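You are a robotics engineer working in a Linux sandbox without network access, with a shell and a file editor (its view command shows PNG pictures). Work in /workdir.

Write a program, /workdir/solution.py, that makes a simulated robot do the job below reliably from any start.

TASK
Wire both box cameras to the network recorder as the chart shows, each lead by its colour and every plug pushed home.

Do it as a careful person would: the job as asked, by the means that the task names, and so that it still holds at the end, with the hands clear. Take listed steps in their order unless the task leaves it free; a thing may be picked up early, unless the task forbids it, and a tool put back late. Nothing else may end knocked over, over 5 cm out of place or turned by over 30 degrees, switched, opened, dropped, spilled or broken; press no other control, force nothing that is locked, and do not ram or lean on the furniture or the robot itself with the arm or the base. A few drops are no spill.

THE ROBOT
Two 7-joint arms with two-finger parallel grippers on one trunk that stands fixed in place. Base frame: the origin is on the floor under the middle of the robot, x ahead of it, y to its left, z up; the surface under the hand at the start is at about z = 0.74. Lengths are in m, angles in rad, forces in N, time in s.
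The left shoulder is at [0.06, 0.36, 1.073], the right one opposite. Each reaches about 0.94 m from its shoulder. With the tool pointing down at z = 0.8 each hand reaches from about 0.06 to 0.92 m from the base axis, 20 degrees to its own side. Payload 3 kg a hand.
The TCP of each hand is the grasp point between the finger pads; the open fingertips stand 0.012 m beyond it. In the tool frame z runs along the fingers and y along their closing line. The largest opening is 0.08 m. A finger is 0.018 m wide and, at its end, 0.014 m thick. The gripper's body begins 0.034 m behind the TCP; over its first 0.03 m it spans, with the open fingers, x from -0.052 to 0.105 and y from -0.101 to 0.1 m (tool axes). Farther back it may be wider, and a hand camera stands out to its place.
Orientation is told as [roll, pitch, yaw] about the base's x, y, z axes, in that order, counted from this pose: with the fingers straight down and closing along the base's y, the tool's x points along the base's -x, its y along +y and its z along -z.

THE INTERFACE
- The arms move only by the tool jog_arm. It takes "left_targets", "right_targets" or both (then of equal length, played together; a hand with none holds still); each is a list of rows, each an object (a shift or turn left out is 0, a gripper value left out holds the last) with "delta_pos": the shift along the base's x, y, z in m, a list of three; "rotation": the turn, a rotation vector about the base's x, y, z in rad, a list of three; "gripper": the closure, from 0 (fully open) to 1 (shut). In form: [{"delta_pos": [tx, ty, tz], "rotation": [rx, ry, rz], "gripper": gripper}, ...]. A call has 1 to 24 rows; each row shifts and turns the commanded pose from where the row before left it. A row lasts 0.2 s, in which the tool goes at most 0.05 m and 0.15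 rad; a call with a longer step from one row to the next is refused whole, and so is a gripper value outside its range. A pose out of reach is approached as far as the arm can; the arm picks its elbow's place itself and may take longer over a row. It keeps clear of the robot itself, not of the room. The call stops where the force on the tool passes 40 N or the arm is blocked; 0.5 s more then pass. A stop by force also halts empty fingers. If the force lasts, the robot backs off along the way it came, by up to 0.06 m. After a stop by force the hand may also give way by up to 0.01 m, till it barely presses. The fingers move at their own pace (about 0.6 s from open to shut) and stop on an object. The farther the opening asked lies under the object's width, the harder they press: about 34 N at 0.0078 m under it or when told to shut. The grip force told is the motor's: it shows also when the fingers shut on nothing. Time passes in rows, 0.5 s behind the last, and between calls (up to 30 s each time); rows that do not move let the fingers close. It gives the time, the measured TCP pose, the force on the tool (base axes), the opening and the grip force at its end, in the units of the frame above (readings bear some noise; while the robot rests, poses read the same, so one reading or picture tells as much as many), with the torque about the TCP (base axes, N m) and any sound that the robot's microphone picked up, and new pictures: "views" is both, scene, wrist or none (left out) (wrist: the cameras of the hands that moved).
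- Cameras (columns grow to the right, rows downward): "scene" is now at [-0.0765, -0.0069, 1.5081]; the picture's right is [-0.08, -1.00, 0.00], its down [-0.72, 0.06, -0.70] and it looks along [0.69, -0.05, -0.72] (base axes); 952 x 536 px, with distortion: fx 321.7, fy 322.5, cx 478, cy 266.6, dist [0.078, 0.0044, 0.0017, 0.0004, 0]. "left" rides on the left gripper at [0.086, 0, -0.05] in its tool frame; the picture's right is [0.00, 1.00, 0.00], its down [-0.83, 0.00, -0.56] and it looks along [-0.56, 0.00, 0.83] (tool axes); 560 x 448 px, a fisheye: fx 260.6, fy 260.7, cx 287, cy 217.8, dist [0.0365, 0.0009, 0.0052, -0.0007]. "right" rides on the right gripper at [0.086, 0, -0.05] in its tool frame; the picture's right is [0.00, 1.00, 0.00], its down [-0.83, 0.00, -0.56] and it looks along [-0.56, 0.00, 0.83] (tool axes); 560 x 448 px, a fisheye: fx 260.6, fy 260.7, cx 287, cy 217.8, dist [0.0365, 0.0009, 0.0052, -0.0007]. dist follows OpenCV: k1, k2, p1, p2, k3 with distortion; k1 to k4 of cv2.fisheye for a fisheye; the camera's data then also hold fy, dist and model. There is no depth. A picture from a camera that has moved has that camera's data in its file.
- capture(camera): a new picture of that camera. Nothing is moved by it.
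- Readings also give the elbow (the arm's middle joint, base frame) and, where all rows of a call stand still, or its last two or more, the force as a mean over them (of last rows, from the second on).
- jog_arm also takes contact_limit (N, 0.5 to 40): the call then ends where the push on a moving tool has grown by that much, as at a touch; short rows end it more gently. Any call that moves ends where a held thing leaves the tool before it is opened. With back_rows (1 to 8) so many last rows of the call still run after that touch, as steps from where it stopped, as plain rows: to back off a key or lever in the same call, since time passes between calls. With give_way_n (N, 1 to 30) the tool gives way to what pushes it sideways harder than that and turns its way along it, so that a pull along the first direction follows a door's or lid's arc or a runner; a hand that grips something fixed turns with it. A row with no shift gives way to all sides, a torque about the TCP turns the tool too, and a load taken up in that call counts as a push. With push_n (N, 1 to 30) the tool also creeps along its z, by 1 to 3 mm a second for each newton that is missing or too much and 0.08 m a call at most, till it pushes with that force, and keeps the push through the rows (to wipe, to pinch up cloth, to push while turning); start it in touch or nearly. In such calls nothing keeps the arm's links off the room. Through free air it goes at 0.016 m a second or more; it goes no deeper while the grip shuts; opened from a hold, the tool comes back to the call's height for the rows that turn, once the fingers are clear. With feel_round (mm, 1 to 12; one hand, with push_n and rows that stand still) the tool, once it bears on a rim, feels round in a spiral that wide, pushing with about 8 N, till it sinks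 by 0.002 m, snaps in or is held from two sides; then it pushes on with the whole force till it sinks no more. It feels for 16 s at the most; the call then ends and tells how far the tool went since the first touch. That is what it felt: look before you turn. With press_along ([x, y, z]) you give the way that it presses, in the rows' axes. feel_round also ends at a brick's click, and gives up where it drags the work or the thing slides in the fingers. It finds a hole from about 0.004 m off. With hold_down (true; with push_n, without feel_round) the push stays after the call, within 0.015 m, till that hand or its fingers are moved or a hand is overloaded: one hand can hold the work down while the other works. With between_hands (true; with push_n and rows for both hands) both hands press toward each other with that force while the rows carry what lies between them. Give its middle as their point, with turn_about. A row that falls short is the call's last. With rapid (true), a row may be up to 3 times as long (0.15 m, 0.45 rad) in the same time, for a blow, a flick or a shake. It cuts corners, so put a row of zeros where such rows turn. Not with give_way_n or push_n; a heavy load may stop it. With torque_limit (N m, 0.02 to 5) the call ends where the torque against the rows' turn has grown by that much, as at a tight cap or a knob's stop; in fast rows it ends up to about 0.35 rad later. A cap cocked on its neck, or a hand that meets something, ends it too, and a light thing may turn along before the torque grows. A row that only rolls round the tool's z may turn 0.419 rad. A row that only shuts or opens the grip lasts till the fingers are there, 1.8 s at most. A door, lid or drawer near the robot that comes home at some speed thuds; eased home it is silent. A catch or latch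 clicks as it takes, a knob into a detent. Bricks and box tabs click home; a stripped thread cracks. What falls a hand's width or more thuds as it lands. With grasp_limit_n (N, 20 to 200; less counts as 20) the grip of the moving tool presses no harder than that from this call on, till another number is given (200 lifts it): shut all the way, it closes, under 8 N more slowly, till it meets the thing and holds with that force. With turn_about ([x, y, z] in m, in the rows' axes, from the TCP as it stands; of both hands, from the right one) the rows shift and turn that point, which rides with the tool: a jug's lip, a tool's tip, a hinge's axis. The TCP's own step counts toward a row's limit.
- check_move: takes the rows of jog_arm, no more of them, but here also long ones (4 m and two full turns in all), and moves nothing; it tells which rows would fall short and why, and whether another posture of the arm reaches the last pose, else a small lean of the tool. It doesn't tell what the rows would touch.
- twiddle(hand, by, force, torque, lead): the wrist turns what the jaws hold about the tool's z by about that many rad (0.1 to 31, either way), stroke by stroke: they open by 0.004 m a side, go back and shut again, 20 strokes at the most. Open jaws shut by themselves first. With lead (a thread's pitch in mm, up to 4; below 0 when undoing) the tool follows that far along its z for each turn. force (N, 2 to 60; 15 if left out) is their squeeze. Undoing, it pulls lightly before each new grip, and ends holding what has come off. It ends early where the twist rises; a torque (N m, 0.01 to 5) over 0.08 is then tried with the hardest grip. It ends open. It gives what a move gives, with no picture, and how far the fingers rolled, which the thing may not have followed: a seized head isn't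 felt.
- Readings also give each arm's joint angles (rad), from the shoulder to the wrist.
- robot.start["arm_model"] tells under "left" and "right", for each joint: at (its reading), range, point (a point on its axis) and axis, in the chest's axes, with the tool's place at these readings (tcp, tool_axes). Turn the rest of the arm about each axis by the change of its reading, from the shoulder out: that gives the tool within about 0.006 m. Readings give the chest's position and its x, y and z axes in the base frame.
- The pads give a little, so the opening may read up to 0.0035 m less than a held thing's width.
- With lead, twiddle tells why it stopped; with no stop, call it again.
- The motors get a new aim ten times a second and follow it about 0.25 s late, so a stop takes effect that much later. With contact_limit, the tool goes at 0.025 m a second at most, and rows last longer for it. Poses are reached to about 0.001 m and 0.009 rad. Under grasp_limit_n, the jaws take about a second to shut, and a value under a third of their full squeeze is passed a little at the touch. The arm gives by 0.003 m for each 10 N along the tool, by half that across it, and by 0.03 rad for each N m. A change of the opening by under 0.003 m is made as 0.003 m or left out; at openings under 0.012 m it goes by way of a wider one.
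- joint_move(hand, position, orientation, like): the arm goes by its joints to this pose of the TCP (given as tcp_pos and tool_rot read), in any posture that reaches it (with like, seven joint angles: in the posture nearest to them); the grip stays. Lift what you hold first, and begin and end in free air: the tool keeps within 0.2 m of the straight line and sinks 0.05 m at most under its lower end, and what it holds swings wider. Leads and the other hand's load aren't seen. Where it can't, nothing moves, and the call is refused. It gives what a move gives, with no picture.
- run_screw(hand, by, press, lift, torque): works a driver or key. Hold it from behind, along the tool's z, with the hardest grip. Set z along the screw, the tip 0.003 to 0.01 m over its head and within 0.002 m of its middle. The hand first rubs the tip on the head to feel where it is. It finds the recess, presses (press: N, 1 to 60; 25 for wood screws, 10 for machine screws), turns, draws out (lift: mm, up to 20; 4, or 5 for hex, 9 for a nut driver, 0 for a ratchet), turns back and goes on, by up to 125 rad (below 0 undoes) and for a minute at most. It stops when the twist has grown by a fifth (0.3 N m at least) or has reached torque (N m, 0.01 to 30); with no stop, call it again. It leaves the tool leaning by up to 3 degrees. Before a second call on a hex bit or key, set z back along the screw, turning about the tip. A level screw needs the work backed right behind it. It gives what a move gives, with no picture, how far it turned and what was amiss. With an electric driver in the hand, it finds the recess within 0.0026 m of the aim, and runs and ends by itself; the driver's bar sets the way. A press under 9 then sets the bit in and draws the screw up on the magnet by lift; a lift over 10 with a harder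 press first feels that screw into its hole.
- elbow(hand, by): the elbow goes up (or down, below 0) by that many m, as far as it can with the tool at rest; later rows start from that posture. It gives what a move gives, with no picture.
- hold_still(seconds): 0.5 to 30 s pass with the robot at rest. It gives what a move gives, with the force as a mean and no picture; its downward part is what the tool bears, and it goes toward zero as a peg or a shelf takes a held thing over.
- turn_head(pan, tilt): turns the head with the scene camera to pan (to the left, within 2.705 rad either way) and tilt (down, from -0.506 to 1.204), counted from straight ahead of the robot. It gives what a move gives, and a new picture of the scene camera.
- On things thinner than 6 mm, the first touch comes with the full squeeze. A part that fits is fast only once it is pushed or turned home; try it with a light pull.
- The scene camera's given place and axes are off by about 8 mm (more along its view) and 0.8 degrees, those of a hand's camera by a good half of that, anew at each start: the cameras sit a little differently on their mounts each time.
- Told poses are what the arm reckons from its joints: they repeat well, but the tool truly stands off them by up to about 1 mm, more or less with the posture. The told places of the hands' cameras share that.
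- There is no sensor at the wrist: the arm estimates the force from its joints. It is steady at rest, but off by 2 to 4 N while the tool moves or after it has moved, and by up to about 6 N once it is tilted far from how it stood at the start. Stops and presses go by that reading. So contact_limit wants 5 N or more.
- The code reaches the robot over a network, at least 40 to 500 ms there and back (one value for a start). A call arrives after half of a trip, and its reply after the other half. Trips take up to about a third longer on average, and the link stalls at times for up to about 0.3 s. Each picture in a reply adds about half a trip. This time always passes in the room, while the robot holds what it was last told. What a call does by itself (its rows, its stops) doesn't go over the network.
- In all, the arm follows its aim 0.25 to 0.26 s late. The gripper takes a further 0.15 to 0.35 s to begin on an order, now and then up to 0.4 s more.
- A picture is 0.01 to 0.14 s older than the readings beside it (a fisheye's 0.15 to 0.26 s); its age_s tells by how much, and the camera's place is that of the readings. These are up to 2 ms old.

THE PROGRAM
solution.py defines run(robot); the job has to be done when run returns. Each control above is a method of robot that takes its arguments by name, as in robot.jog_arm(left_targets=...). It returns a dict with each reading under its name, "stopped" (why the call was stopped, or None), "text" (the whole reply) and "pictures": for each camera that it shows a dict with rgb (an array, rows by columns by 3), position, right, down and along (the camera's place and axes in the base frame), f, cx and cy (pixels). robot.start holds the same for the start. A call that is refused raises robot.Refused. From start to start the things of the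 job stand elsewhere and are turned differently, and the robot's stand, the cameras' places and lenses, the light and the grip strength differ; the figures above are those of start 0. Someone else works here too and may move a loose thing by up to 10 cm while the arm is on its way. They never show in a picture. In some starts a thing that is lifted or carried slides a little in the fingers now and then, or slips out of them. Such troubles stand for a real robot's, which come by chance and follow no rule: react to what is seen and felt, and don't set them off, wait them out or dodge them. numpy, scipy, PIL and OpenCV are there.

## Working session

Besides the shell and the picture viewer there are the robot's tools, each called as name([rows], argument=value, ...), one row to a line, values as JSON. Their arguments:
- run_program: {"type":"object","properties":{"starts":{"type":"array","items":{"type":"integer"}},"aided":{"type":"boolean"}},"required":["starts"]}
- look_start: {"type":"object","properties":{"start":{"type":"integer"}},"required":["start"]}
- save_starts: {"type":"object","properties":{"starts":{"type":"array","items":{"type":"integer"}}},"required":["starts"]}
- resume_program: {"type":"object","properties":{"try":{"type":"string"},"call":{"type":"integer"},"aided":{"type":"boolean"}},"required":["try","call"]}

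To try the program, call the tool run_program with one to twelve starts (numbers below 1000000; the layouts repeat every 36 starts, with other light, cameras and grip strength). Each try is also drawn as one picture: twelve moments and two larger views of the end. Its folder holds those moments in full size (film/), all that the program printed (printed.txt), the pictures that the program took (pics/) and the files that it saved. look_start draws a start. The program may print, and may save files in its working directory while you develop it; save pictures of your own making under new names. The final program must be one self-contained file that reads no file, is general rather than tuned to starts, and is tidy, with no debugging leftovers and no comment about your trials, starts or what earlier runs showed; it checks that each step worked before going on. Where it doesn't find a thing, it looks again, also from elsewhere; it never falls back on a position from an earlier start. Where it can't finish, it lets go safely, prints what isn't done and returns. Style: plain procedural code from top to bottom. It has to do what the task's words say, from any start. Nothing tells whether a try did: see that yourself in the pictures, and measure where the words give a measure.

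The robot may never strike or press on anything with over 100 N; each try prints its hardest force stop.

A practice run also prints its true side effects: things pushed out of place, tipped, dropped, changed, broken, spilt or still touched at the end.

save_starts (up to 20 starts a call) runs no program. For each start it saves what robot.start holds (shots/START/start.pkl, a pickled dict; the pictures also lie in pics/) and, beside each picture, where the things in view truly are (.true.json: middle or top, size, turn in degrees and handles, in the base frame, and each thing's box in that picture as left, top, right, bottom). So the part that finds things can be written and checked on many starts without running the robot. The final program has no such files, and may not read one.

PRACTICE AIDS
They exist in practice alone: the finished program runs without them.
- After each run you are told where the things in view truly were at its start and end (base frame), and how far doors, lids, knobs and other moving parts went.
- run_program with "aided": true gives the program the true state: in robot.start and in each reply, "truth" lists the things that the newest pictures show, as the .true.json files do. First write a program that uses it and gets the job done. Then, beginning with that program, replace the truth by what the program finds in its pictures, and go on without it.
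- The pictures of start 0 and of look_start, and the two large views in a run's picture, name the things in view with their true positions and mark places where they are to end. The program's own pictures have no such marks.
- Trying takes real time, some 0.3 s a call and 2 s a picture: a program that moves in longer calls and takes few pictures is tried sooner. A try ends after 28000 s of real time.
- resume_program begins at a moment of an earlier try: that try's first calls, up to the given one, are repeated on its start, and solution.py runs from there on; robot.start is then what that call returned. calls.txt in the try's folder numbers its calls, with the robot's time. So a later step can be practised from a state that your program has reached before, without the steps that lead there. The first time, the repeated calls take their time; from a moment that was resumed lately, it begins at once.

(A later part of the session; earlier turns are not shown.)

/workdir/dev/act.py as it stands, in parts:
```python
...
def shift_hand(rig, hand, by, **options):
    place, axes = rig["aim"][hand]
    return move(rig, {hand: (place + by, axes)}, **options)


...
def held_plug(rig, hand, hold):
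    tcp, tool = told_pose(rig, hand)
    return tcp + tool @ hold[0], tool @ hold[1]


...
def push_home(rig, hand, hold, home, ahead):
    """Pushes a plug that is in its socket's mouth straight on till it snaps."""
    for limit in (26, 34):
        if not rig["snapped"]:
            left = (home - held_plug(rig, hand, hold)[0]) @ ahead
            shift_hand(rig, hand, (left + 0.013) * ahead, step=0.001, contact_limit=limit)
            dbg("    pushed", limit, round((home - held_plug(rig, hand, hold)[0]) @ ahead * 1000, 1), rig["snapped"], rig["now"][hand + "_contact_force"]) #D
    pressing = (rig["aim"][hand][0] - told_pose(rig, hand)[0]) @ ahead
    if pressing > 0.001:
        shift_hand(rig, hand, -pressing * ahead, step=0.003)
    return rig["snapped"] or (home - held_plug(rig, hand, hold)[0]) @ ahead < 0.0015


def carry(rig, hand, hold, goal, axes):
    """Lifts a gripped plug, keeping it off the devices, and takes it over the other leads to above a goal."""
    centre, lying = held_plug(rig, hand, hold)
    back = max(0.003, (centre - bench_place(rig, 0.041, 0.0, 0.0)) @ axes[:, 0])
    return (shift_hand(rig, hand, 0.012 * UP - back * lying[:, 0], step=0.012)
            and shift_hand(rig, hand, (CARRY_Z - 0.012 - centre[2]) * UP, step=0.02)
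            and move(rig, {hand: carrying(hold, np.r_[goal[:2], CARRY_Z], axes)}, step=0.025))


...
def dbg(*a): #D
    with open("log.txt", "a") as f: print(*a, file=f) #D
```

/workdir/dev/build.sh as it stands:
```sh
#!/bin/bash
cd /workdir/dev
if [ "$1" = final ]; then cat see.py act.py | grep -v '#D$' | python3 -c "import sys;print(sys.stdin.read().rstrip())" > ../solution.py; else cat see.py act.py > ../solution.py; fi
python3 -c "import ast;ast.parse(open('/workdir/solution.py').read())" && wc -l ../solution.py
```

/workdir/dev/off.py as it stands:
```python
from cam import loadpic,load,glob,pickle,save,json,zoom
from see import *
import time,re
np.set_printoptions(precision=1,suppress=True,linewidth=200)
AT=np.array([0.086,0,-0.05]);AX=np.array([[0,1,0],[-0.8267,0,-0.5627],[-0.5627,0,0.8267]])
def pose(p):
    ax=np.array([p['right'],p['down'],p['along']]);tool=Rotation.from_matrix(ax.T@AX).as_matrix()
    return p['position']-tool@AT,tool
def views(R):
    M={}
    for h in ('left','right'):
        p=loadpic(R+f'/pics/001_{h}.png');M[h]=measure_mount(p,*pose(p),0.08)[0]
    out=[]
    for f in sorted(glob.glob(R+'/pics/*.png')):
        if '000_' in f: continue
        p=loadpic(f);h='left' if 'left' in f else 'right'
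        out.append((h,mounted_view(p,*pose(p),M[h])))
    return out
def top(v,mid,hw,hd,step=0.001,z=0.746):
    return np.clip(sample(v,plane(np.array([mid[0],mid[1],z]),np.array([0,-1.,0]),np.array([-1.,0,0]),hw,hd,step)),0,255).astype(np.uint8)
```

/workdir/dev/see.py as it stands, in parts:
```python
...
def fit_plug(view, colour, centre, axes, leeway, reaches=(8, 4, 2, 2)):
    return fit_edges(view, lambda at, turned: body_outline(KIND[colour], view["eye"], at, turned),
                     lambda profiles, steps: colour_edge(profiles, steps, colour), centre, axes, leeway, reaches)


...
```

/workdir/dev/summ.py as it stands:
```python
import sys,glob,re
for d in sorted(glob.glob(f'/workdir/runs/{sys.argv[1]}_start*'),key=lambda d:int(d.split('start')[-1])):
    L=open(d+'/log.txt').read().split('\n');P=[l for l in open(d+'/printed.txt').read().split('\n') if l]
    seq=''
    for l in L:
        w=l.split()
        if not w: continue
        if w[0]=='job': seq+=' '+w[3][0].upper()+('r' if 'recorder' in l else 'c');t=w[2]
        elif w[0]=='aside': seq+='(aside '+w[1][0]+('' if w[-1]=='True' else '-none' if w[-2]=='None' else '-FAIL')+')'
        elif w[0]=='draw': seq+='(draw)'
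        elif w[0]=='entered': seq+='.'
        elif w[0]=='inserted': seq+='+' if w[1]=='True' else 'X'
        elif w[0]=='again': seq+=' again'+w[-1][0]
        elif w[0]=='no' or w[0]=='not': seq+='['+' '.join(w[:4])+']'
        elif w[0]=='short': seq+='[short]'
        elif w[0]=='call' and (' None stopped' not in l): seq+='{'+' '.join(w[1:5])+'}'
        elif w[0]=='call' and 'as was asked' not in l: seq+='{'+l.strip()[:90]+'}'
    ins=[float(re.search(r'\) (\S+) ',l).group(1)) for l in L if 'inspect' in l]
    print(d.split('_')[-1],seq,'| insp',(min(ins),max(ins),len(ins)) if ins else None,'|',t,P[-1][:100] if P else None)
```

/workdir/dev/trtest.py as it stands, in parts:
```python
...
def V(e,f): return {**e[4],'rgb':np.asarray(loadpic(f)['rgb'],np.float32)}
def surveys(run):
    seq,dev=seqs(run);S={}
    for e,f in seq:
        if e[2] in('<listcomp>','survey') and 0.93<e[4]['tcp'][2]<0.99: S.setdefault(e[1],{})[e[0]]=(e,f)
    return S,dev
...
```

```bash
cd /workdir/dev; grep -E "^job|pushed|entered|hold|truth|call|grasp|hole" ../runs/011_start3/log.txt | cut -c1-150 | sed 's/np.float64//' | awk '/^job/{p=($0~/CH/)} p' | head -40; python3 - <<'E'
from trtest import *
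S,dev=surveys('011_start3')
ims=[]
for c in sorted(S)[-6:]:
    v=V(*S[c]['left'])
    home=dev['recorder']['middle']+[ -0.013,0.075,0]
    ce,ax,sh=fit_plug(v,'yellow',home,np.eye(3),[0.005, 0.0005, 0.0002, 0.02, 0.02, 0.02],(5,3,2))
    print(c,(home-ce)*1000,round(sh,2))
E
```

```text
job 103 194.0 yellow [0.704 0.055 0.746] -0.29 ('recorder', 'CH 1') (0, True, 0, 0) set()
    grasp [0.7019 0.0552 0.7549] [-0.   -0.21 -0.31] 0.0141 41.7
    hold [-0.   0.1 -1. ] [-0.001 -0.053  0.01 ] [0.76 0.76 0.78 0.78]
      truth err [-0.4  0.1  0.1] tilt 94 fit 93.6 yaw -91.0 in tool [ 4.  -0.1 -8.9]
    hole [-0.   0.1 -0.1]
    entered [-0.4  0.4  1.2] 4.5 [ 0.3 -0.2] [-5.7, 5.0, -1.4]
    pushed 26 1.3 True [4.0, 1.6, -0.4]
job 136 253.2 blue [0.594 0.199 0.746] 0.21 ('recorder', 'CH 3') (0, True, 0, 0) set()
    grasp [0.5909 0.1998 0.7549] [ 0.01 -0.21  0.21] 0.0141 41.3
    hold [0.9 0.1 0.1] [-0.002  0.001  0.007] [0.78 0.78 0.76 0.78]
      truth err [ 0.8  0.1 -0.4] tilt 90 fit 90.5 yaw -90.0 in tool [ 4.   0.2 -8.3]
    hole [-0.   0.1 -0. ]
    entered [-0.3  0.1  0. ] 5.1 [ 0.2 -0.2] [-4.7, 3.6, 0.0]
    pushed 26 -1.2 True [-3.3, 4.7, -0.5]
    pushed 26 0.1 False [-5.2, 1.2, 0.7]
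    pushed 34 0.0 False [-7.2, 2.9, 4.3]
87 [0. 0. 0.] 0.0
103 [0. 0. 0.] 0.0
120 [ 1.2 -0.5  0. ] 0.82
136 [ 1.5  0.2 -0. ] 0.82
152 [ 1.4 -0.2  0. ] 0.82
165 [-0.   0.4 -0. ] 0.83
```

```bash
cd /workdir/dev; python3 - <<'E'
s=open('act.py').read()
old=s[s.index('    pressing = (rig["aim"][hand][0] - told_pose'):s.index('def carry(')]
new='''    if not (rig["snapped"] or (home - held_plug(rig, hand, hold)[0]) @ ahead < 0.0015):
        return False
    # The hand gives way after a stop and may take the plug along, so it presses on again before it lets go.
    for _ in range(4):
        shift_hand(rig, hand, 0.0015 * ahead)
        dbg("    press", round((home - held_plug(rig, hand, hold)[0]) @ ahead * 1000, 1), rig["now"][hand + "_contact_force"]) #D
        if rig["now"][hand + "_contact_force"] @ ahead < -11:
            break
    return True


'''
s=s.replace(old,new)
open('act.py','w').write(s)
E
./build.sh
```

```text
1029 ../solution.py
```

run_program(starts=[12,16,18,20,33,35], aided=true)

```text
start 12: the program ran to its end; ended at 321 s after 177 calls; force stops 0; side effects: none; picture: runs/012_start12/film.png
truly, at the start (base frame, m): blue network lead middle [0.511, 0.267, 0.742]; blue network plug middle [0.586, 0.43, 0.746], turned -70.0 degrees; blue network plug middle [0.682, 0.162, 0.746], turned -70.0 degrees; red power lead middle [0.585, 0.317, 0.743]; red power plug middle [0.686, 0.365, 0.746], turned -108.0 degrees; red power plug middle [0.637, 0.218, 0.746], turned -108.0 degrees; yellow network lead middle [0.521, -0.016, 0.743]; yellow network plug middle [0.605, -0.188, 0.746], turned -109.0 degrees; yellow network plug middle [0.7, 0.08, 0.746], turned -110.0 degrees; green power lead middle [0.536, 0.007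, 0.743]; green power plug middle [0.644, -0.022, 0.746], turned -61.0 degrees; green power plug middle [0.57, 0.114, 0.746], turned -61.0 degrees; sensor block middle [0.588, -0.369, 0.75], turned -98.0 degrees; sensor cradle middle [0.678, -0.369, 0.749], turned -80.0 degrees; camera board middle [0.778, -0.374, 0.756], turned -90.0 degrees; dome base middle [0.64, -0.498, 0.756], turned -65.0 degrees
truly, at the end (base frame, m): blue network lead middle [0.654, 0.27, 0.754]; blue network plug middle [0.766, 0.432, 0.78], turned -90.0 degrees; blue network plug middle [0.767, 0.086, 0.78], turned -90.0 degrees; red power lead middle [0.685, 0.313, 0.768]; red power plug middle [0.765, 0.39, 0.78], turned -90.0 degrees; red power plug middle [0.765, 0.236, 0.78], turned -90.0 degrees; yellow network lead middle [0.657, -0.016, 0.756]; yellow network plug middle [0.766, -0.21, 0.78], turned -90.0 degrees; yellow network plug middle [0.766, 0.186, 0.78], turned -90.0 degrees; green power lead middle [0.685, -0.091, 0.769]; green power plug middle [0.765, -0.168, 0.78], turned -90.0 degrees; green power plug middle [0.765, -0.014, 0.78], turned -90.0 degrees; sensor block middle [0.588, -0.369, 0.75], turned -98.0 degrees; sensor cradle middle [0.678, -0.369, 0.749], turned -80.0 degrees; dome base middle [0.64, -0.498, 0.756], turned -65.0 degrees; camera board middle [0.778, -0.374, 0.756], turned -90.0 degrees
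Both cameras are wired.

start 16: the program ran to its end; ended at 389 s after 189 calls; force stops 1, the hardest at 41 N; side effects: none; picture: runs/012_start16/film.png
truly, at the start (base frame, m): blue network lead middle [0.571, 0.164, 0.742]; blue network plug middle [0.646, 0.34, 0.746], turned -71.0 degrees; blue network plug middle [0.737, 0.07, 0.746], turned -71.0 degrees; red power lead middle [0.57, 0.074, 0.746]; red power plug middle [0.63, 0.169, 0.746], turned -76.0 degrees; red power plug middle [0.665, 0.019, 0.746], turned -74.0 degrees; yellow network lead middle [0.463, -0.019, 0.743]; yellow network plug middle [0.542, -0.186, 0.746], turned -105.0 degrees; yellow network plug middle [0.633, 0.081, 0.747], turned -103.0 degrees; green power lead middle [0.627, -0.1, 0.743]; green power plug middle [0.666, -0.205, 0.746], turned -116.0 degrees; green power plug middle [0.733, -0.065, 0.746], turned -116.0 degrees; sensor block middle [0.588, -0.469, 0.75], turned -98.0 degrees; sensor cradle middle [0.678, -0.469, 0.749], turned -80.0 degrees
truly, at the end (base frame, m): blue network lead middle [0.652, 0.161, 0.754]; blue network plug middle [0.766, 0.332, 0.78], turned -90.0 degrees; blue network plug middle [0.766, -0.013, 0.78], turned -90.0 degrees; red power lead middle [0.685, 0.213, 0.769]; red power plug middle [0.765, 0.29, 0.78], turned -90.0 degrees; red power plug middle [0.765, 0.136, 0.78], turned -90.0 degrees; yellow network lead middle [0.665, -0.11, 0.755]; yellow network plug middle [0.767, -0.31, 0.78], turned -90.0 degrees; yellow network plug middle [0.766, 0.086, 0.78], turned -90.0 degrees; green power lead middle [0.685, -0.191, 0.77]; green power plug middle [0.765, -0.268, 0.78], turned -90.0 degrees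; green power plug middle [0.765, -0.114, 0.781], turned -90.0 degrees; sensor block middle [0.588, -0.469, 0.75], turned -98.0 degrees; sensor cradle middle [0.678, -0.469, 0.749], turned -80.0 degrees; camera board middle [0.778, -0.474, 0.756], turned -90.0 degrees; dome base middle [0.64, -0.598, 0.756], turned -65.0 degrees
Both cameras are wired.

start 18: the program ran to its end; ended at 396 s after 216 calls; force stops 0; side effects: none; picture: runs/012_start18/film.png
truly, at the start (base frame, m): blue network lead middle [0.558, 0.085, 0.742]; blue network plug middle [0.694, 0.219, 0.746], turned -94.0 degrees; blue network plug middle [0.675, -0.065, 0.746], turned -94.0 degrees; red power lead middle [0.632, 0.153, 0.743]; red power plug middle [0.744, 0.174, 0.746], turned -124.0 degrees; red power plug middle [0.657, 0.045, 0.746], turned -124.0 degrees; yellow network lead middle [0.555, -0.249, 0.742]; yellow network plug middle [0.656, -0.412, 0.746], turned -100.0 degrees; yellow network plug middle [0.706, -0.131, 0.746], turned -100.0 degrees; green power lead middle [0.562, -0.216, 0.743]; green power plug middle [0.596, -0.323, 0.746], turned -118.0 degrees; green power plug middle [0.669, -0.186, 0.746], turned -119.0 degrees; sensor block middle [0.588, -0.569, 0.75], turned -98.0 degrees; wiring chart middle [0.988, -0.055, 0.873], turned -90.0 degrees
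truly, at the end (base frame, m): blue network lead middle [0.652, 0.061, 0.754]; blue network plug middle [0.766, 0.232, 0.78], turned -90.0 degrees; blue network plug middle [0.767, -0.113, 0.78], turned -90.0 degrees; red power lead middle [0.684, 0.11, 0.77]; red power plug middle [0.765, 0.19, 0.78], turned -90.0 degrees; red power plug middle [0.764, 0.036, 0.78], turned -90.0 degrees; yellow network lead middle [0.665, -0.212, 0.755]; yellow network plug middle [0.767, -0.41, 0.78], turned -90.0 degrees; yellow network plug middle [0.767, -0.014, 0.78], turned -90.0 degrees; green power lead middle [0.685, -0.291, 0.769]; green power plug middle [0.765, -0.368, 0.78], turned -90.0 degrees; green power plug middle [0.765, -0.214, 0.78], turned -90.0 degrees; sensor block middle [0.588, -0.569, 0.75], turned -98.0 degrees; sensor cradle middle [0.678, -0.569, 0.749], turned -80.0 degrees
Both cameras are wired.

start 20: the program ran to its end; ended at 303 s after 178 calls; force stops 0; side effects: none; picture: runs/012_start20/film.png
truly, at the start (base frame, m): blue network lead middle [0.578, 0.223, 0.742]; blue network plug middle [0.726, 0.344, 0.746], turned -99.0 degrees; blue network plug middle [0.681, 0.063, 0.746], turned -99.0 degrees; red power lead middle [0.521, 0.069, 0.744]; red power plug middle [0.584, 0.161, 0.747], turned -78.0 degrees; red power plug middle [0.616, 0.007, 0.746], turned -80.0 degrees; yellow network lead middle [0.561, -0.137, 0.742]; yellow network plug middle [0.644, -0.308, 0.746], turned -106.0 degrees; yellow network plug middle [0.724, -0.035, 0.746], turned -105.0 degrees; green power lead middle [0.61, -0.158, 0.743]; green power plug middle [0.662, -0.257, 0.746], turned -109.0 degrees; green power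 plug middle [0.712, -0.11, 0.746], turned -109.0 degrees; sensor block middle [0.588, -0.469, 0.75], turned -98.0 degrees; sensor cradle middle [0.678, -0.469, 0.749], turned -80.0 degrees
truly, at the end (base frame, m): blue network lead middle [0.652, 0.16, 0.753]; blue network plug middle [0.766, 0.332, 0.78], turned -90.0 degrees; blue network plug middle [0.766, -0.013, 0.78], turned -90.0 degrees; red power lead middle [0.685, 0.213, 0.769]; red power plug middle [0.765, 0.29, 0.78], turned -90.0 degrees; red power plug middle [0.765, 0.136, 0.78], turned -90.0 degrees; yellow network lead middle [0.664, -0.112, 0.755]; yellow network plug middle [0.767, -0.31, 0.78], turned -90.0 degrees; yellow network plug middle [0.766, 0.086, 0.779], turned -90.0 degrees; green power lead middle [0.685, -0.19, 0.769]; green power plug middle [0.765, -0.268, 0.78], turned -90.0 degrees; green power plug middle [0.765, -0.114, 0.78], turned -90.0 degrees; sensor block middle [0.588, -0.469, 0.75], turned -98.0 degrees; sensor cradle middle [0.678, -0.469, 0.749], turned -80.0 degrees; camera board middle [0.778, -0.474, 0.756], turned -90.0 degrees; dome base middle [0.64, -0.598, 0.756], turned -65.0 degrees
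Both cameras are wired.

start 33: the program ran to its end; ended at 302 s after 169 calls; force stops 0; side effects: none; picture: runs/012_start33/film.png
truly, at the start (base frame, m): blue network lead middle [0.594, 0.206, 0.742]; blue network plug middle [0.723, 0.346, 0.746], turned -91.0 degrees; blue network plug middle [0.718, 0.061, 0.746], turned -91.0 degrees; red power lead middle [0.687, 0.224, 0.743]; red power plug middle [0.798, 0.233, 0.746], turned -129.0 degrees; red power plug middle [0.701, 0.112, 0.746], turned -129.0 degrees; yellow network lead middle [0.559, -0.204, 0.742]; yellow network plug middle [0.687, -0.346, 0.746], turned -90.0 degrees; yellow network plug middle [0.685, -0.061, 0.746], turned -90.0 degrees; green power lead middle [0.566, -0.179, 0.743]; green power plug middle [0.671, -0.218, 0.746], turned -66.0 degrees; green power plug middle [0.609, -0.076, 0.746], turned -66.0 degrees; sensor block middle [0.588, -0.469, 0.75], turned -98.0 degrees; sensor cradle middle [0.678, -0.469, 0.749], turned -80.0 degrees; camera board middle [0.778, -0.474, 0.756], turned -90.0 degrees
truly, at the end (base frame, m): blue network lead middle [0.652, 0.161, 0.754]; blue network plug middle [0.767, 0.332, 0.78], turned -90.0 degrees; blue network plug middle [0.767, -0.014, 0.78], turned -90.0 degrees; red power lead middle [0.685, 0.213, 0.768]; red power plug middle [0.765, 0.29, 0.78], turned -90.0 degrees; red power plug middle [0.765, 0.136, 0.78], turned -90.0 degrees; yellow network lead middle [0.665, -0.113, 0.755]; yellow network plug middle [0.766, -0.31, 0.78], turned -90.0 degrees; yellow network plug middle [0.767, 0.086, 0.78], turned -90.0 degrees; green power lead middle [0.685, -0.191, 0.769]; green power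 plug middle [0.765, -0.268, 0.78], turned -90.0 degrees; green power plug middle [0.765, -0.114, 0.78], turned -90.0 degrees; sensor block middle [0.588, -0.469, 0.75], turned -98.0 degrees; sensor cradle middle [0.678, -0.469, 0.749], turned -80.0 degrees; camera board middle [0.778, -0.474, 0.756], turned -90.0 degrees; dome base middle [0.64, -0.598, 0.756], turned -65.0 degrees
Both cameras are wired.

start 35: the program ran to its end; ended at 649 s after 351 calls; force stops 1, the hardest at 40 N; side effects: none; picture: runs/012_start35/film.png
truly, at the start (base frame, m): blue network lead middle [0.535, 0.204, 0.742]; blue network plug middle [0.642, 0.362, 0.746], turned -82.0 degrees; blue network plug middle [0.68, 0.08, 0.746], turned -82.0 degrees; red power lead middle [0.673, 0.134, 0.743]; red power plug middle [0.769, 0.191, 0.746], turned -103.0 degrees; red power plug middle [0.734, 0.04, 0.746], turned -103.0 degrees; yellow network lead middle [0.547, -0.218, 0.742]; yellow network plug middle [0.718, -0.302, 0.746], turned -68.0 degrees; yellow network plug middle [0.61, -0.038, 0.746], turned -68.0 degrees; green power lead middle [0.674, -0.107, 0.743]; green power plug middle [0.768, -0.167, 0.746], turned -78.0 degrees; green power plug middle [0.737, -0.015, 0.746], turned -78.0 degrees; sensor block middle [0.588, -0.469, 0.75], turned -98.0 degrees; sensor cradle middle [0.678, -0.469, 0.749], turned -80.0 degrees; camera board middle [0.778, -0.474, 0.756], turned -90.0 degrees
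truly, at the end (base frame, m): blue network lead middle [0.652, 0.161, 0.754]; blue network plug middle [0.766, 0.332, 0.78], turned -90.0 degrees; blue network plug middle [0.766, -0.013, 0.78], turned -90.0 degrees; red power lead middle [0.685, 0.213, 0.768]; red power plug middle [0.765, 0.29, 0.78], turned -90.0 degrees; red power plug middle [0.765, 0.136, 0.78], turned -90.0 degrees; yellow network lead middle [0.671, -0.115, 0.758]; yellow network plug middle [0.767, -0.31, 0.78], turned -90.0 degrees; yellow network plug middle [0.766, 0.086, 0.78], turned -90.0 degrees; green power lead middle [0.688, -0.183, 0.763]; green power plug middle [0.765, -0.268, 0.78], turned -90.0 degrees; green power plug middle [0.765, -0.114, 0.78], turned -90.0 degrees; sensor block middle [0.588, -0.469, 0.75], turned -98.0 degrees; sensor cradle middle [0.678, -0.469, 0.749], turned -80.0 degrees; camera board middle [0.778, -0.474, 0.756], turned -90.0 degrees; dome base middle [0.64, -0.598, 0.756], turned -65.0 degrees
Both cameras are wired.
```

```bash
cd /workdir/dev; cp ../solution.py sol_012.py; python3 summ.py 012; for s in 16 35; do grep -A3 -B6 -E "pushed 34" ../runs/012_start$s/log.txt | cut -c1-140| sed 's/np.float64//' | head -24; done
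```

```text
start12  Rr.+ Rc.+ Gc.+ Gr(aside y) Gr.+ Bc.+ Br.+ Yc.+ Yr.+ | insp (-0.5, 0.3, 8) | 272.1 Both cameras are wired.
start16  Gr.+ Gc.+ Rr.+ Rc.+ Bc.+ Br(aside y) Br.+ Yr.+ Yc.+ againT | insp (-0.9, 1.7, 16) | 303.2 Both cameras are wired.
start18  Gr.+ Gc.+ Rr(aside b) Rr.+ Rc(draw) Rc(draw) Rc(draw) Rc.+ Yc.+ Bc.+ Br(aside y) Br.+ Yr.+ | insp (-1.2, -0.1, 8) | 347.9 Both cameras are wired.
start20  Gc.+ Gr.+ Rr.+ Rc.+ Yc.+ Bc.+ Br(aside y) Br.+ Yr.[short]+ | insp (-1.7, 0.6, 8) | 256.5 Both cameras are wired.
start33  Gr.+ Gc.+ Rc(draw) Rc.+ Rr.+ Yc.+ Bc.+ Br.+ Yr.+ | insp (-0.8, -0.1, 8) | 253.1 Both cameras are wired.
start35  Gr......X Gc(draw){call 54 ['right'] None stopped in row 5 (right hand): the force on the tool passed its lim} Gr.+ Gc(draw) Gc(draw) Gc(draw) Rc(aside b) Rr.+ Rc(draw) Rc.+ Bc.+ Br.+ Yc.+ Yr(aside g) Yr.+ Gc(draw) Gc(draw) Gc.+ againT againT againT againT againT | insp (-0.9, 1.5, 16) | 494.4 Both cameras are wired.
    grasp [0.6612 0.0179 0.7579] [ 0.   -0.2   0.28] 0.012 39.1
    hold [ 1.7 -0.  -1.7] [ 0.002 -0.141 -0.004] [0.75 0.72 0.79 0.68]
      truth err [ 1.   0.4 -2. ] tilt 91 fit 98.1 yaw -90.0 in tool [  5.4  -0.3 -11. ]
    hole [-0.   0.6 -0.1]
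    entered [ 0.5  0.  -0. ] 4.2 [-0.1  0.7] [-6.5, 2.2, 1.9]
    pushed 26 2.7 False [-6.2, 0.5, 2.4]
    pushed 34 0.7 False [-5.4, 0.9, 1.3]
    press 0.7 [-9.8, 1.2, 3.1]
    press 0.8 [-17.5, 3.8, 5.9]
  inserted True
  inspect ('recorder', '12V A') 0.9 [0.85 0.85]
  inspect ('recorder', '12V B') 1.0 [0.86 0.86]
  inspect ('recorder', 'CH 1') 1.5 [0.82 0.85]
  inspect ('grey camera', '12V') 1.2 [0.86 0.86]
  inspect ('grey camera', 'NET') 1.2 [0.89 0.89]
    pushed 26 0.3 False [-5.3, 2.0, 2.7]
    pushed 34 0.3 False [-6.3, 0.7, 6.0]
    press 0.3 [-8.5, 1.0, 5.6]
    press 0.3 [-15.9, 3.4, 7.5]
  again ('recorder', '12V A') True
    pushed 26 -0.2 False [-3.9, -3.2, 2.2]
    pushed 34 -0.2 False [-4.7, -3.0, 4.1]
    press -0.2 [-8.3, -4.0, 5.0]
    press -0.3 [-14.6, -5.5, 6.4]
  again ('recorder', '12V B') True
    pushed 26 0.5 False [-6.9, 2.4, 7.8]
    pushed 34 0.5 False [-8.1, 2.6, 6.7]
    press 0.5 [-10.9, 2.9, 7.4]
    press 0.5 [-18.6, 5.8, 9.5]
  again ('recorder', 'CH 1') True
    pushed 26 0.8 False [-2.9, -1.6, 3.8]
    pushed 34 0.6 False [-5.2, -2.0, 5.0]
    press 0.6 [-8.6, -2.4, 6.2]
    press 0.6 [-14.6, -3.0, 7.6]
```

```bash
cd /workdir/dev; grep -vE "^survey|^mount|^recorder|^\{" ../runs/012_start35/log.txt | cut -c1-130| sed 's/np.float64//' | head -52; python3 tops.py 012_start35 ta >/dev/null; python3 - <<'E'
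import cv2,numpy as np
a=cv2.imread('/workdir/dev/ta.png');print(a.shape)
cv2.imwrite('/workdir/dev/t.png',cv2.resize(a,None,fx=0.62,fy=0.62,interpolation=cv2.INTER_AREA))
E
```

```text
job 7 24.7 green [ 0.737 -0.016  0.746] 0.19 ('recorder', '12V B') (0, False, 0, (0.08624221675982922)) set()
    near [ 0.7372 -0.0149  0.7464] 0.2 0.81
    grasp [ 0.7332 -0.0157  0.7555] [ 0.  -0.3  0.2] 0.0121 37.5
    hold [-1.2 -0.3  0.5] [-0.003 -0.006 -0.004] [0.61 0.62 0.36 0.6 ]
      truth err [-0.4 -0.7  0. ] tilt 91 fit 90.3 yaw -89.0 in tool [ 3.1  0.5 -8.7]
    hole [ 0.  -0.2 -0.8]
      call 19 ['right'] None stopped in row 10 (right hand): the force on the tool changed by as much as was asked; the [[-4.7, -1
    entered [0.2 0.3 0.1] 1.3 [-0.6  0. ] [-4.7, -1.0, 1.8]
    hold [-1.2 -0.1  0.3] [-0.003  0.009 -0.001] [0.72 0.72 0.56 0.69]
      truth err [-1.7 -0.5  0.2] tilt 91 fit 89.7 yaw -89.0 in tool [ 3.2  0.1 -8.6]
    hole [ 0.  -0.3 -1. ]
      call 24 ['right'] None stopped in row 9 (right hand): the force on the tool changed by as much as was asked; the  [[-4.2, -0
    entered [-0.3 -0.7 -0.2] -0.3 [-0.8  0.3] [-4.2, -0.7, 1.6]
    hold [-0.2 -0.1  0.1] [-0.001  0.002 -0.006] [0.71 0.69 0.57 0.78]
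      truth err [-1.4 -1.1  0.1] tilt 91 fit 90.0 yaw -89.0 in tool [ 2.8  0.7 -8.4]
    hole [ 0.  -0.3 -0.9]
      call 29 ['right'] None stopped in row 11 (right hand): the force on the tool changed by as much as was asked; the [[-1.0, -0
    entered [-0.6 -0.9  0.4] 1.7 [-1.1 -1.5] [-1.0, -0.5, -1.2]
    hold [ 0.   0.  -0.1] [ 0.    -0.001 -0.005] [0.71 0.72 0.64 0.69]
      truth err [-2.4 -0.9 -0.2] tilt 92 fit 90.6 yaw -88.0 in tool [ 3.9  0.5 -8.2]
    hole [ 0.  -0.3 -1. ]
      call 34 ['right'] None stopped in row 7 (right hand): the force on the tool changed by as much as was asked; the  [[-1.4, -1
    entered [-0.1 -1.  -1.8] -2.0 [ 0.3 -0.2] [-1.4, -1.5, 1.8]
    hold [0.1 0.  0.1] [-0.     0.002 -0.002] [0.68 0.67 0.54 0.71]
      truth err [-1.6 -0.8  0.7] tilt 91 fit 90.0 yaw -88.0 in tool [ 3.1  0.5 -9. ]
    hole [ 0.  -0.2 -1. ]
      call 39 ['right'] None stopped in row 7 (right hand): the force on the tool changed by as much as was asked; the  [[-1.5, -0
    entered [-0.4  0.7  0.2] -2.1 [ 0.8 -0.2] [-1.5, -0.9, 1.3]
    hold [ 0.1  0.  -0.1] [-0.    -0.006  0.002] [0.69 0.71 0.54 0.69]
      truth err [-2.1 -1.1  0.6] tilt 92 fit 90.4 yaw -88.0 in tool [ 3.7  0.7 -9. ]
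    hole [ 0.  -0.4 -1.2]
      call 44 ['right'] None stopped in row 9 (right hand): the force on the tool changed by as much as was asked; the  [[-3.6, -1
    entered [-0.6  0.2 -0.3] -0.1 [0.8 0.5] [-3.6, -1.2, 1.8]
  inserted False
job 51 99.3 green [ 0.765 -0.173  0.746] 0.72 ('grey camera', '12V') (0, False, 0, (0.03608959492667152)) set()
    draw right [ 0.709 -0.221  0.753] 0.47 11 0.0 0.08 40
      call 54 ['right'] None stopped in row 5 (right hand): the force on the tool passed its limit at 40 N (the reading [[-0.9, -0
    cable width 0.0026 [0.7109, -0.2215, 0.7525]
job 60 116.8 green [ 0.672 -0.104  0.746] -0.12 ('recorder', '12V B') (0, False, 0, (0.032424423743133216)) set()
    near [ 0.671  -0.1033  0.7464] -0.11 0.83
    grasp [ 0.667  -0.1029  0.7549] [ 0.   -0.2  -0.12] 0.0121 36.7
    hold [ 2.8  0.1 -1. ] [-0.002 -0.015  0.008] [0.82 0.81 0.79 0.76]
      truth err [ 2.3  0.3 -1.1] tilt 90 fit 90.8 yaw -90.0 in tool [ 4.8 -0.1 -8.1]
    hole [ 0.  -0.3 -1.1]
      call 73 ['right'] None stopped in row 11 (right hand): the force on the tool changed by as much as was asked; the [[-3.9, -0
    entered [ 0.8 -0.7 -0.1] 3.5 [ 0.1 -0. ] [-3.9, -0.4, 2.3]
    pushed 26 -0.8 True [-6.7, -1.6, 2.0]
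    press -0.8 [-9.3, -0.6, 2.8]
    press -0.8 [-12.9, -1.4, 3.9]
  inserted True
job 79 149.9 green [ 0.703 -0.218  0.746] 0.22 ('grey camera', '12V') (0, False, 0, 0) set()
    draw right [ 0.67  -0.226  0.753] 0.22 3 0.0 0.04 20
(2810, 1684, 3)
```

View /workdir/dev/t.png

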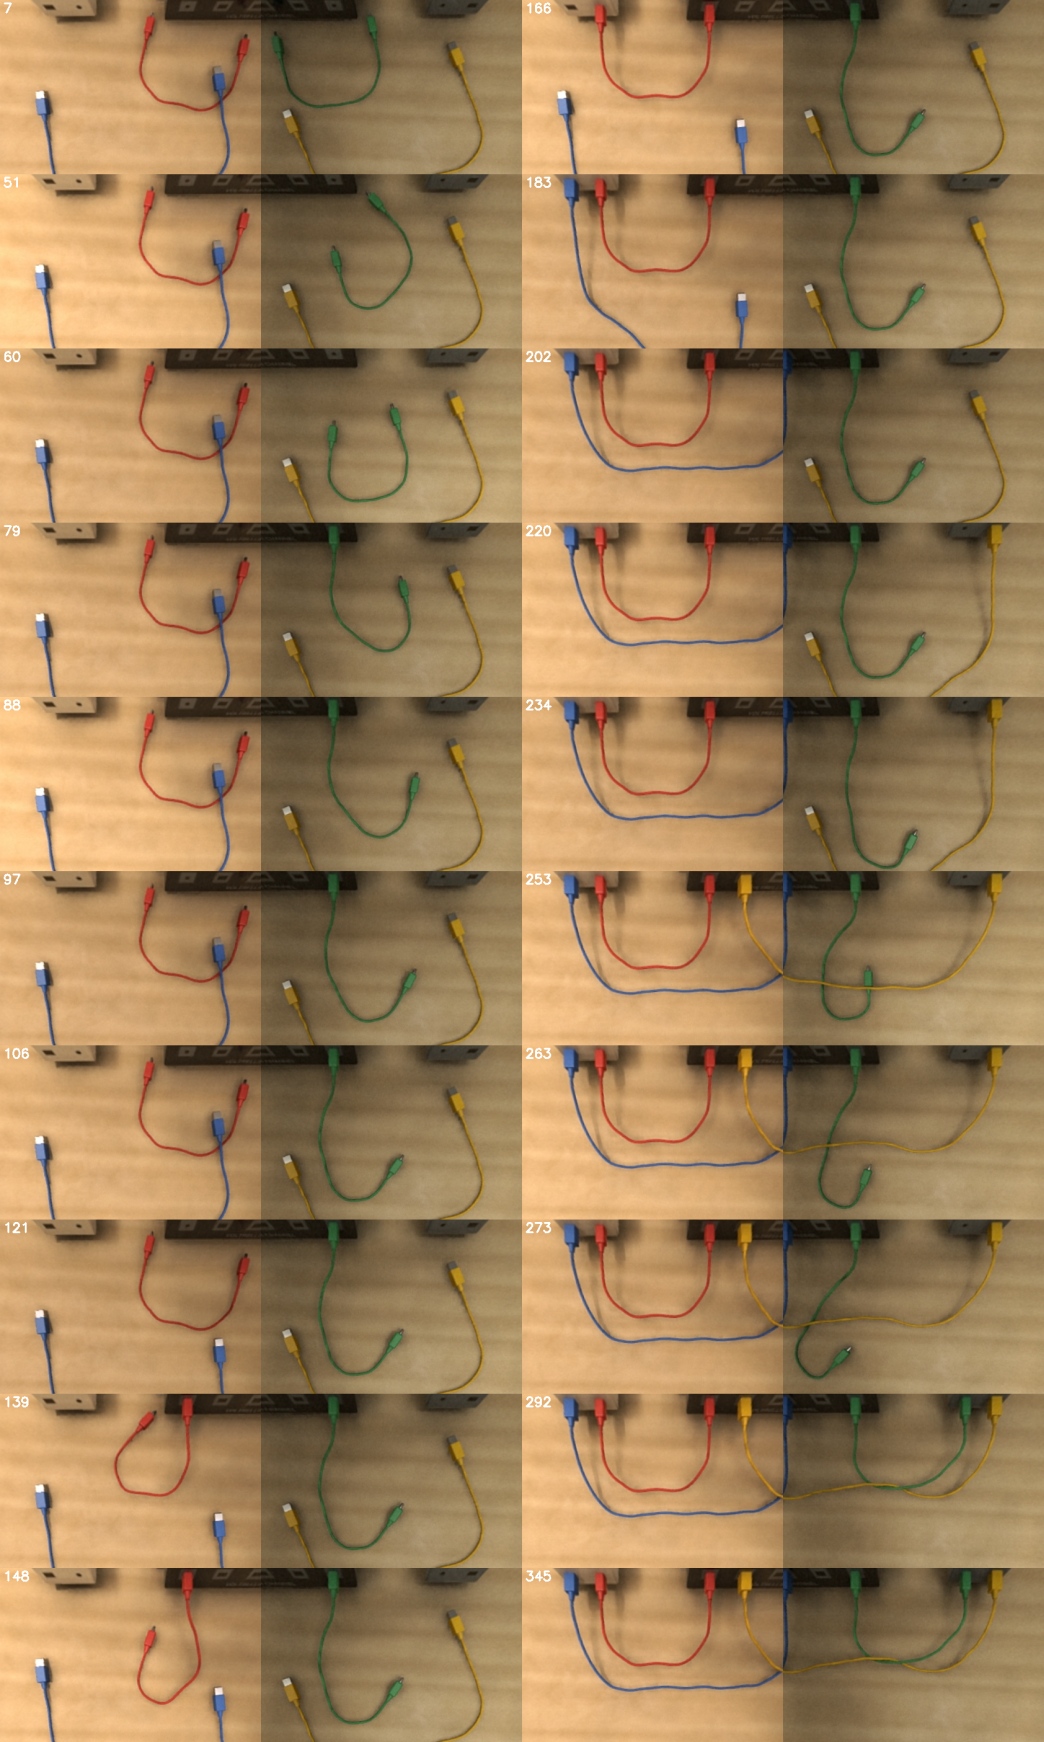

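```bash
cd /workdir/dev; cat > ../solution.py <<'E'
import numpy as np
def run(robot):
    s=robot.start
    print(s["right_tcp_pos"],s["right_tool_rot"],s["right_width"])
    for k in range(12):
        r=robot.jog_arm(right_targets=[{"delta_pos":[0,0,-0.002]}],contact_limit=8,views="both" if k==11 else "none")
        print(r["right_tcp_pos"],r["right_contact_force"],r["right_moment"],(r["stopped"] or "")[:300])
        if r["stopped"]: break
    robot.capture(camera="right")
E
sed -n 52,56p ../runs/012_start35/calls.txt
```

```text
52 102.3 s jog_arm
53 103.7 s jog_arm
54 105.7 s jog_arm
55 107.0 s jog_arm
56 108.5 s jog_arm
```

resume_program(try="012_start35", call=53)

```text
start 35: the program ran to its end; ended at 115 s after 13 calls; force stops 0; side effects: none; picture: runs/013_start35/film.png
truly, at the start (base frame, m): blue network lead middle [0.535, 0.204, 0.742]; blue network plug middle [0.642, 0.362, 0.746], turned -82.0 degrees; blue network plug middle [0.68, 0.08, 0.746], turned -82.0 degrees; red power lead middle [0.673, 0.134, 0.743]; red power plug middle [0.769, 0.191, 0.746], turned -103.0 degrees; red power plug middle [0.734, 0.04, 0.746], turned -103.0 degrees; yellow network lead middle [0.547, -0.218, 0.742]; yellow network plug middle [0.718, -0.302, 0.746], turned -68.0 degrees; yellow network plug middle [0.61, -0.038, 0.746], turned -68.0 degrees; green power lead middle [0.674, -0.107, 0.743]; green power plug middle [0.768, -0.167, 0.746], turned -78.0 degrees; green power plug middle [0.737, -0.015, 0.746], turned -78.0 degrees; sensor block middle [0.588, -0.469, 0.75], turned -98.0 degrees; sensor cradle middle [0.678, -0.469, 0.749], turned -80.0 degrees; camera board middle [0.778, -0.474, 0.756], turned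 -90.0 degrees
truly, at the end (base frame, m): blue network lead middle [0.535, 0.204, 0.742]; blue network plug middle [0.642, 0.362, 0.746], turned -82.0 degrees; blue network plug middle [0.68, 0.08, 0.746], turned -82.0 degrees; red power lead middle [0.673, 0.134, 0.743]; red power plug middle [0.769, 0.191, 0.746], turned -103.0 degrees; red power plug middle [0.734, 0.04, 0.746], turned -103.0 degrees; yellow network lead middle [0.547, -0.218, 0.742]; yellow network plug middle [0.718, -0.302, 0.746], turned -68.0 degrees; yellow network plug middle [0.61, -0.038, 0.746], turned -68.0 degrees; green power lead middle [0.652, -0.185, 0.743]; green power plug middle [0.766, -0.173, 0.746], turned -47.0 degrees; green power plug middle [0.673, -0.109, 0.746], turned -76.0 degrees; sensor cradle middle [0.678, -0.469, 0.749], turned -80.0 degrees; camera board middle [0.778, -0.474, 0.756], turned -90.0 degrees; sensor block middle [0.588, -0.469, 0.75], turned -98.0 degrees; balun carton middle [1.043, -0.274, 0.762], turned -93.0 degrees
[0.7105, -0.2212, 0.7737] [0.001, 0.0, 0.473] 0.0229
[0.7102, -0.2218, 0.7719] [-0.4, -0.6, 2.3] [0.08, -0.14, 0.17] 
[0.7106, -0.2215, 0.7695] [-0.8, -0.2, 2.9] [0.04, -0.23, 0.15] 
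[0.7106, -0.2215, 0.7683] [-1.3, 0.1, 2.8] [-0.01, -0.19, 0.2] 
[0.7105, -0.2215, 0.766] [-0.9, 0.3, 3.4] [-0.09, -0.06, 0.16] 
[0.7106, -0.2216, 0.7641] [-0.5, 0.3, 3.2] [-0.11, -0.19, 0.07] 
[0.7106, -0.2217, 0.7615] [-0.2, -0.1, 3.5] [-0.08, -0.16, 0.06] 
[0.7103, -0.2215, 0.7597] [-0.6, -0.4, 3.4] [-0.05, -0.22, -0.03] 
[0.7105, -0.2214, 0.7579] [-0.6, 0.3, 3.4] [-0.19, -0.18, -0.04] 
[0.7104, -0.2214, 0.7558] [-0.3, -0.2, 3.1] [-0.1, -0.05, -0.01] 
[0.7105, -0.2215, 0.7539] [-0.5, 0.9, 2.7] [-0.15, -0.09, 0.02] 
[0.7105, -0.2214, 0.7524] [-0.7, -0.5, 3.2] [-0.07, -0.02, 0.03] 
[0.7105, -0.2214, 0.7523] [-2.2, -1.0, 6.4] [-0.1, 0.01, 0.03]
```

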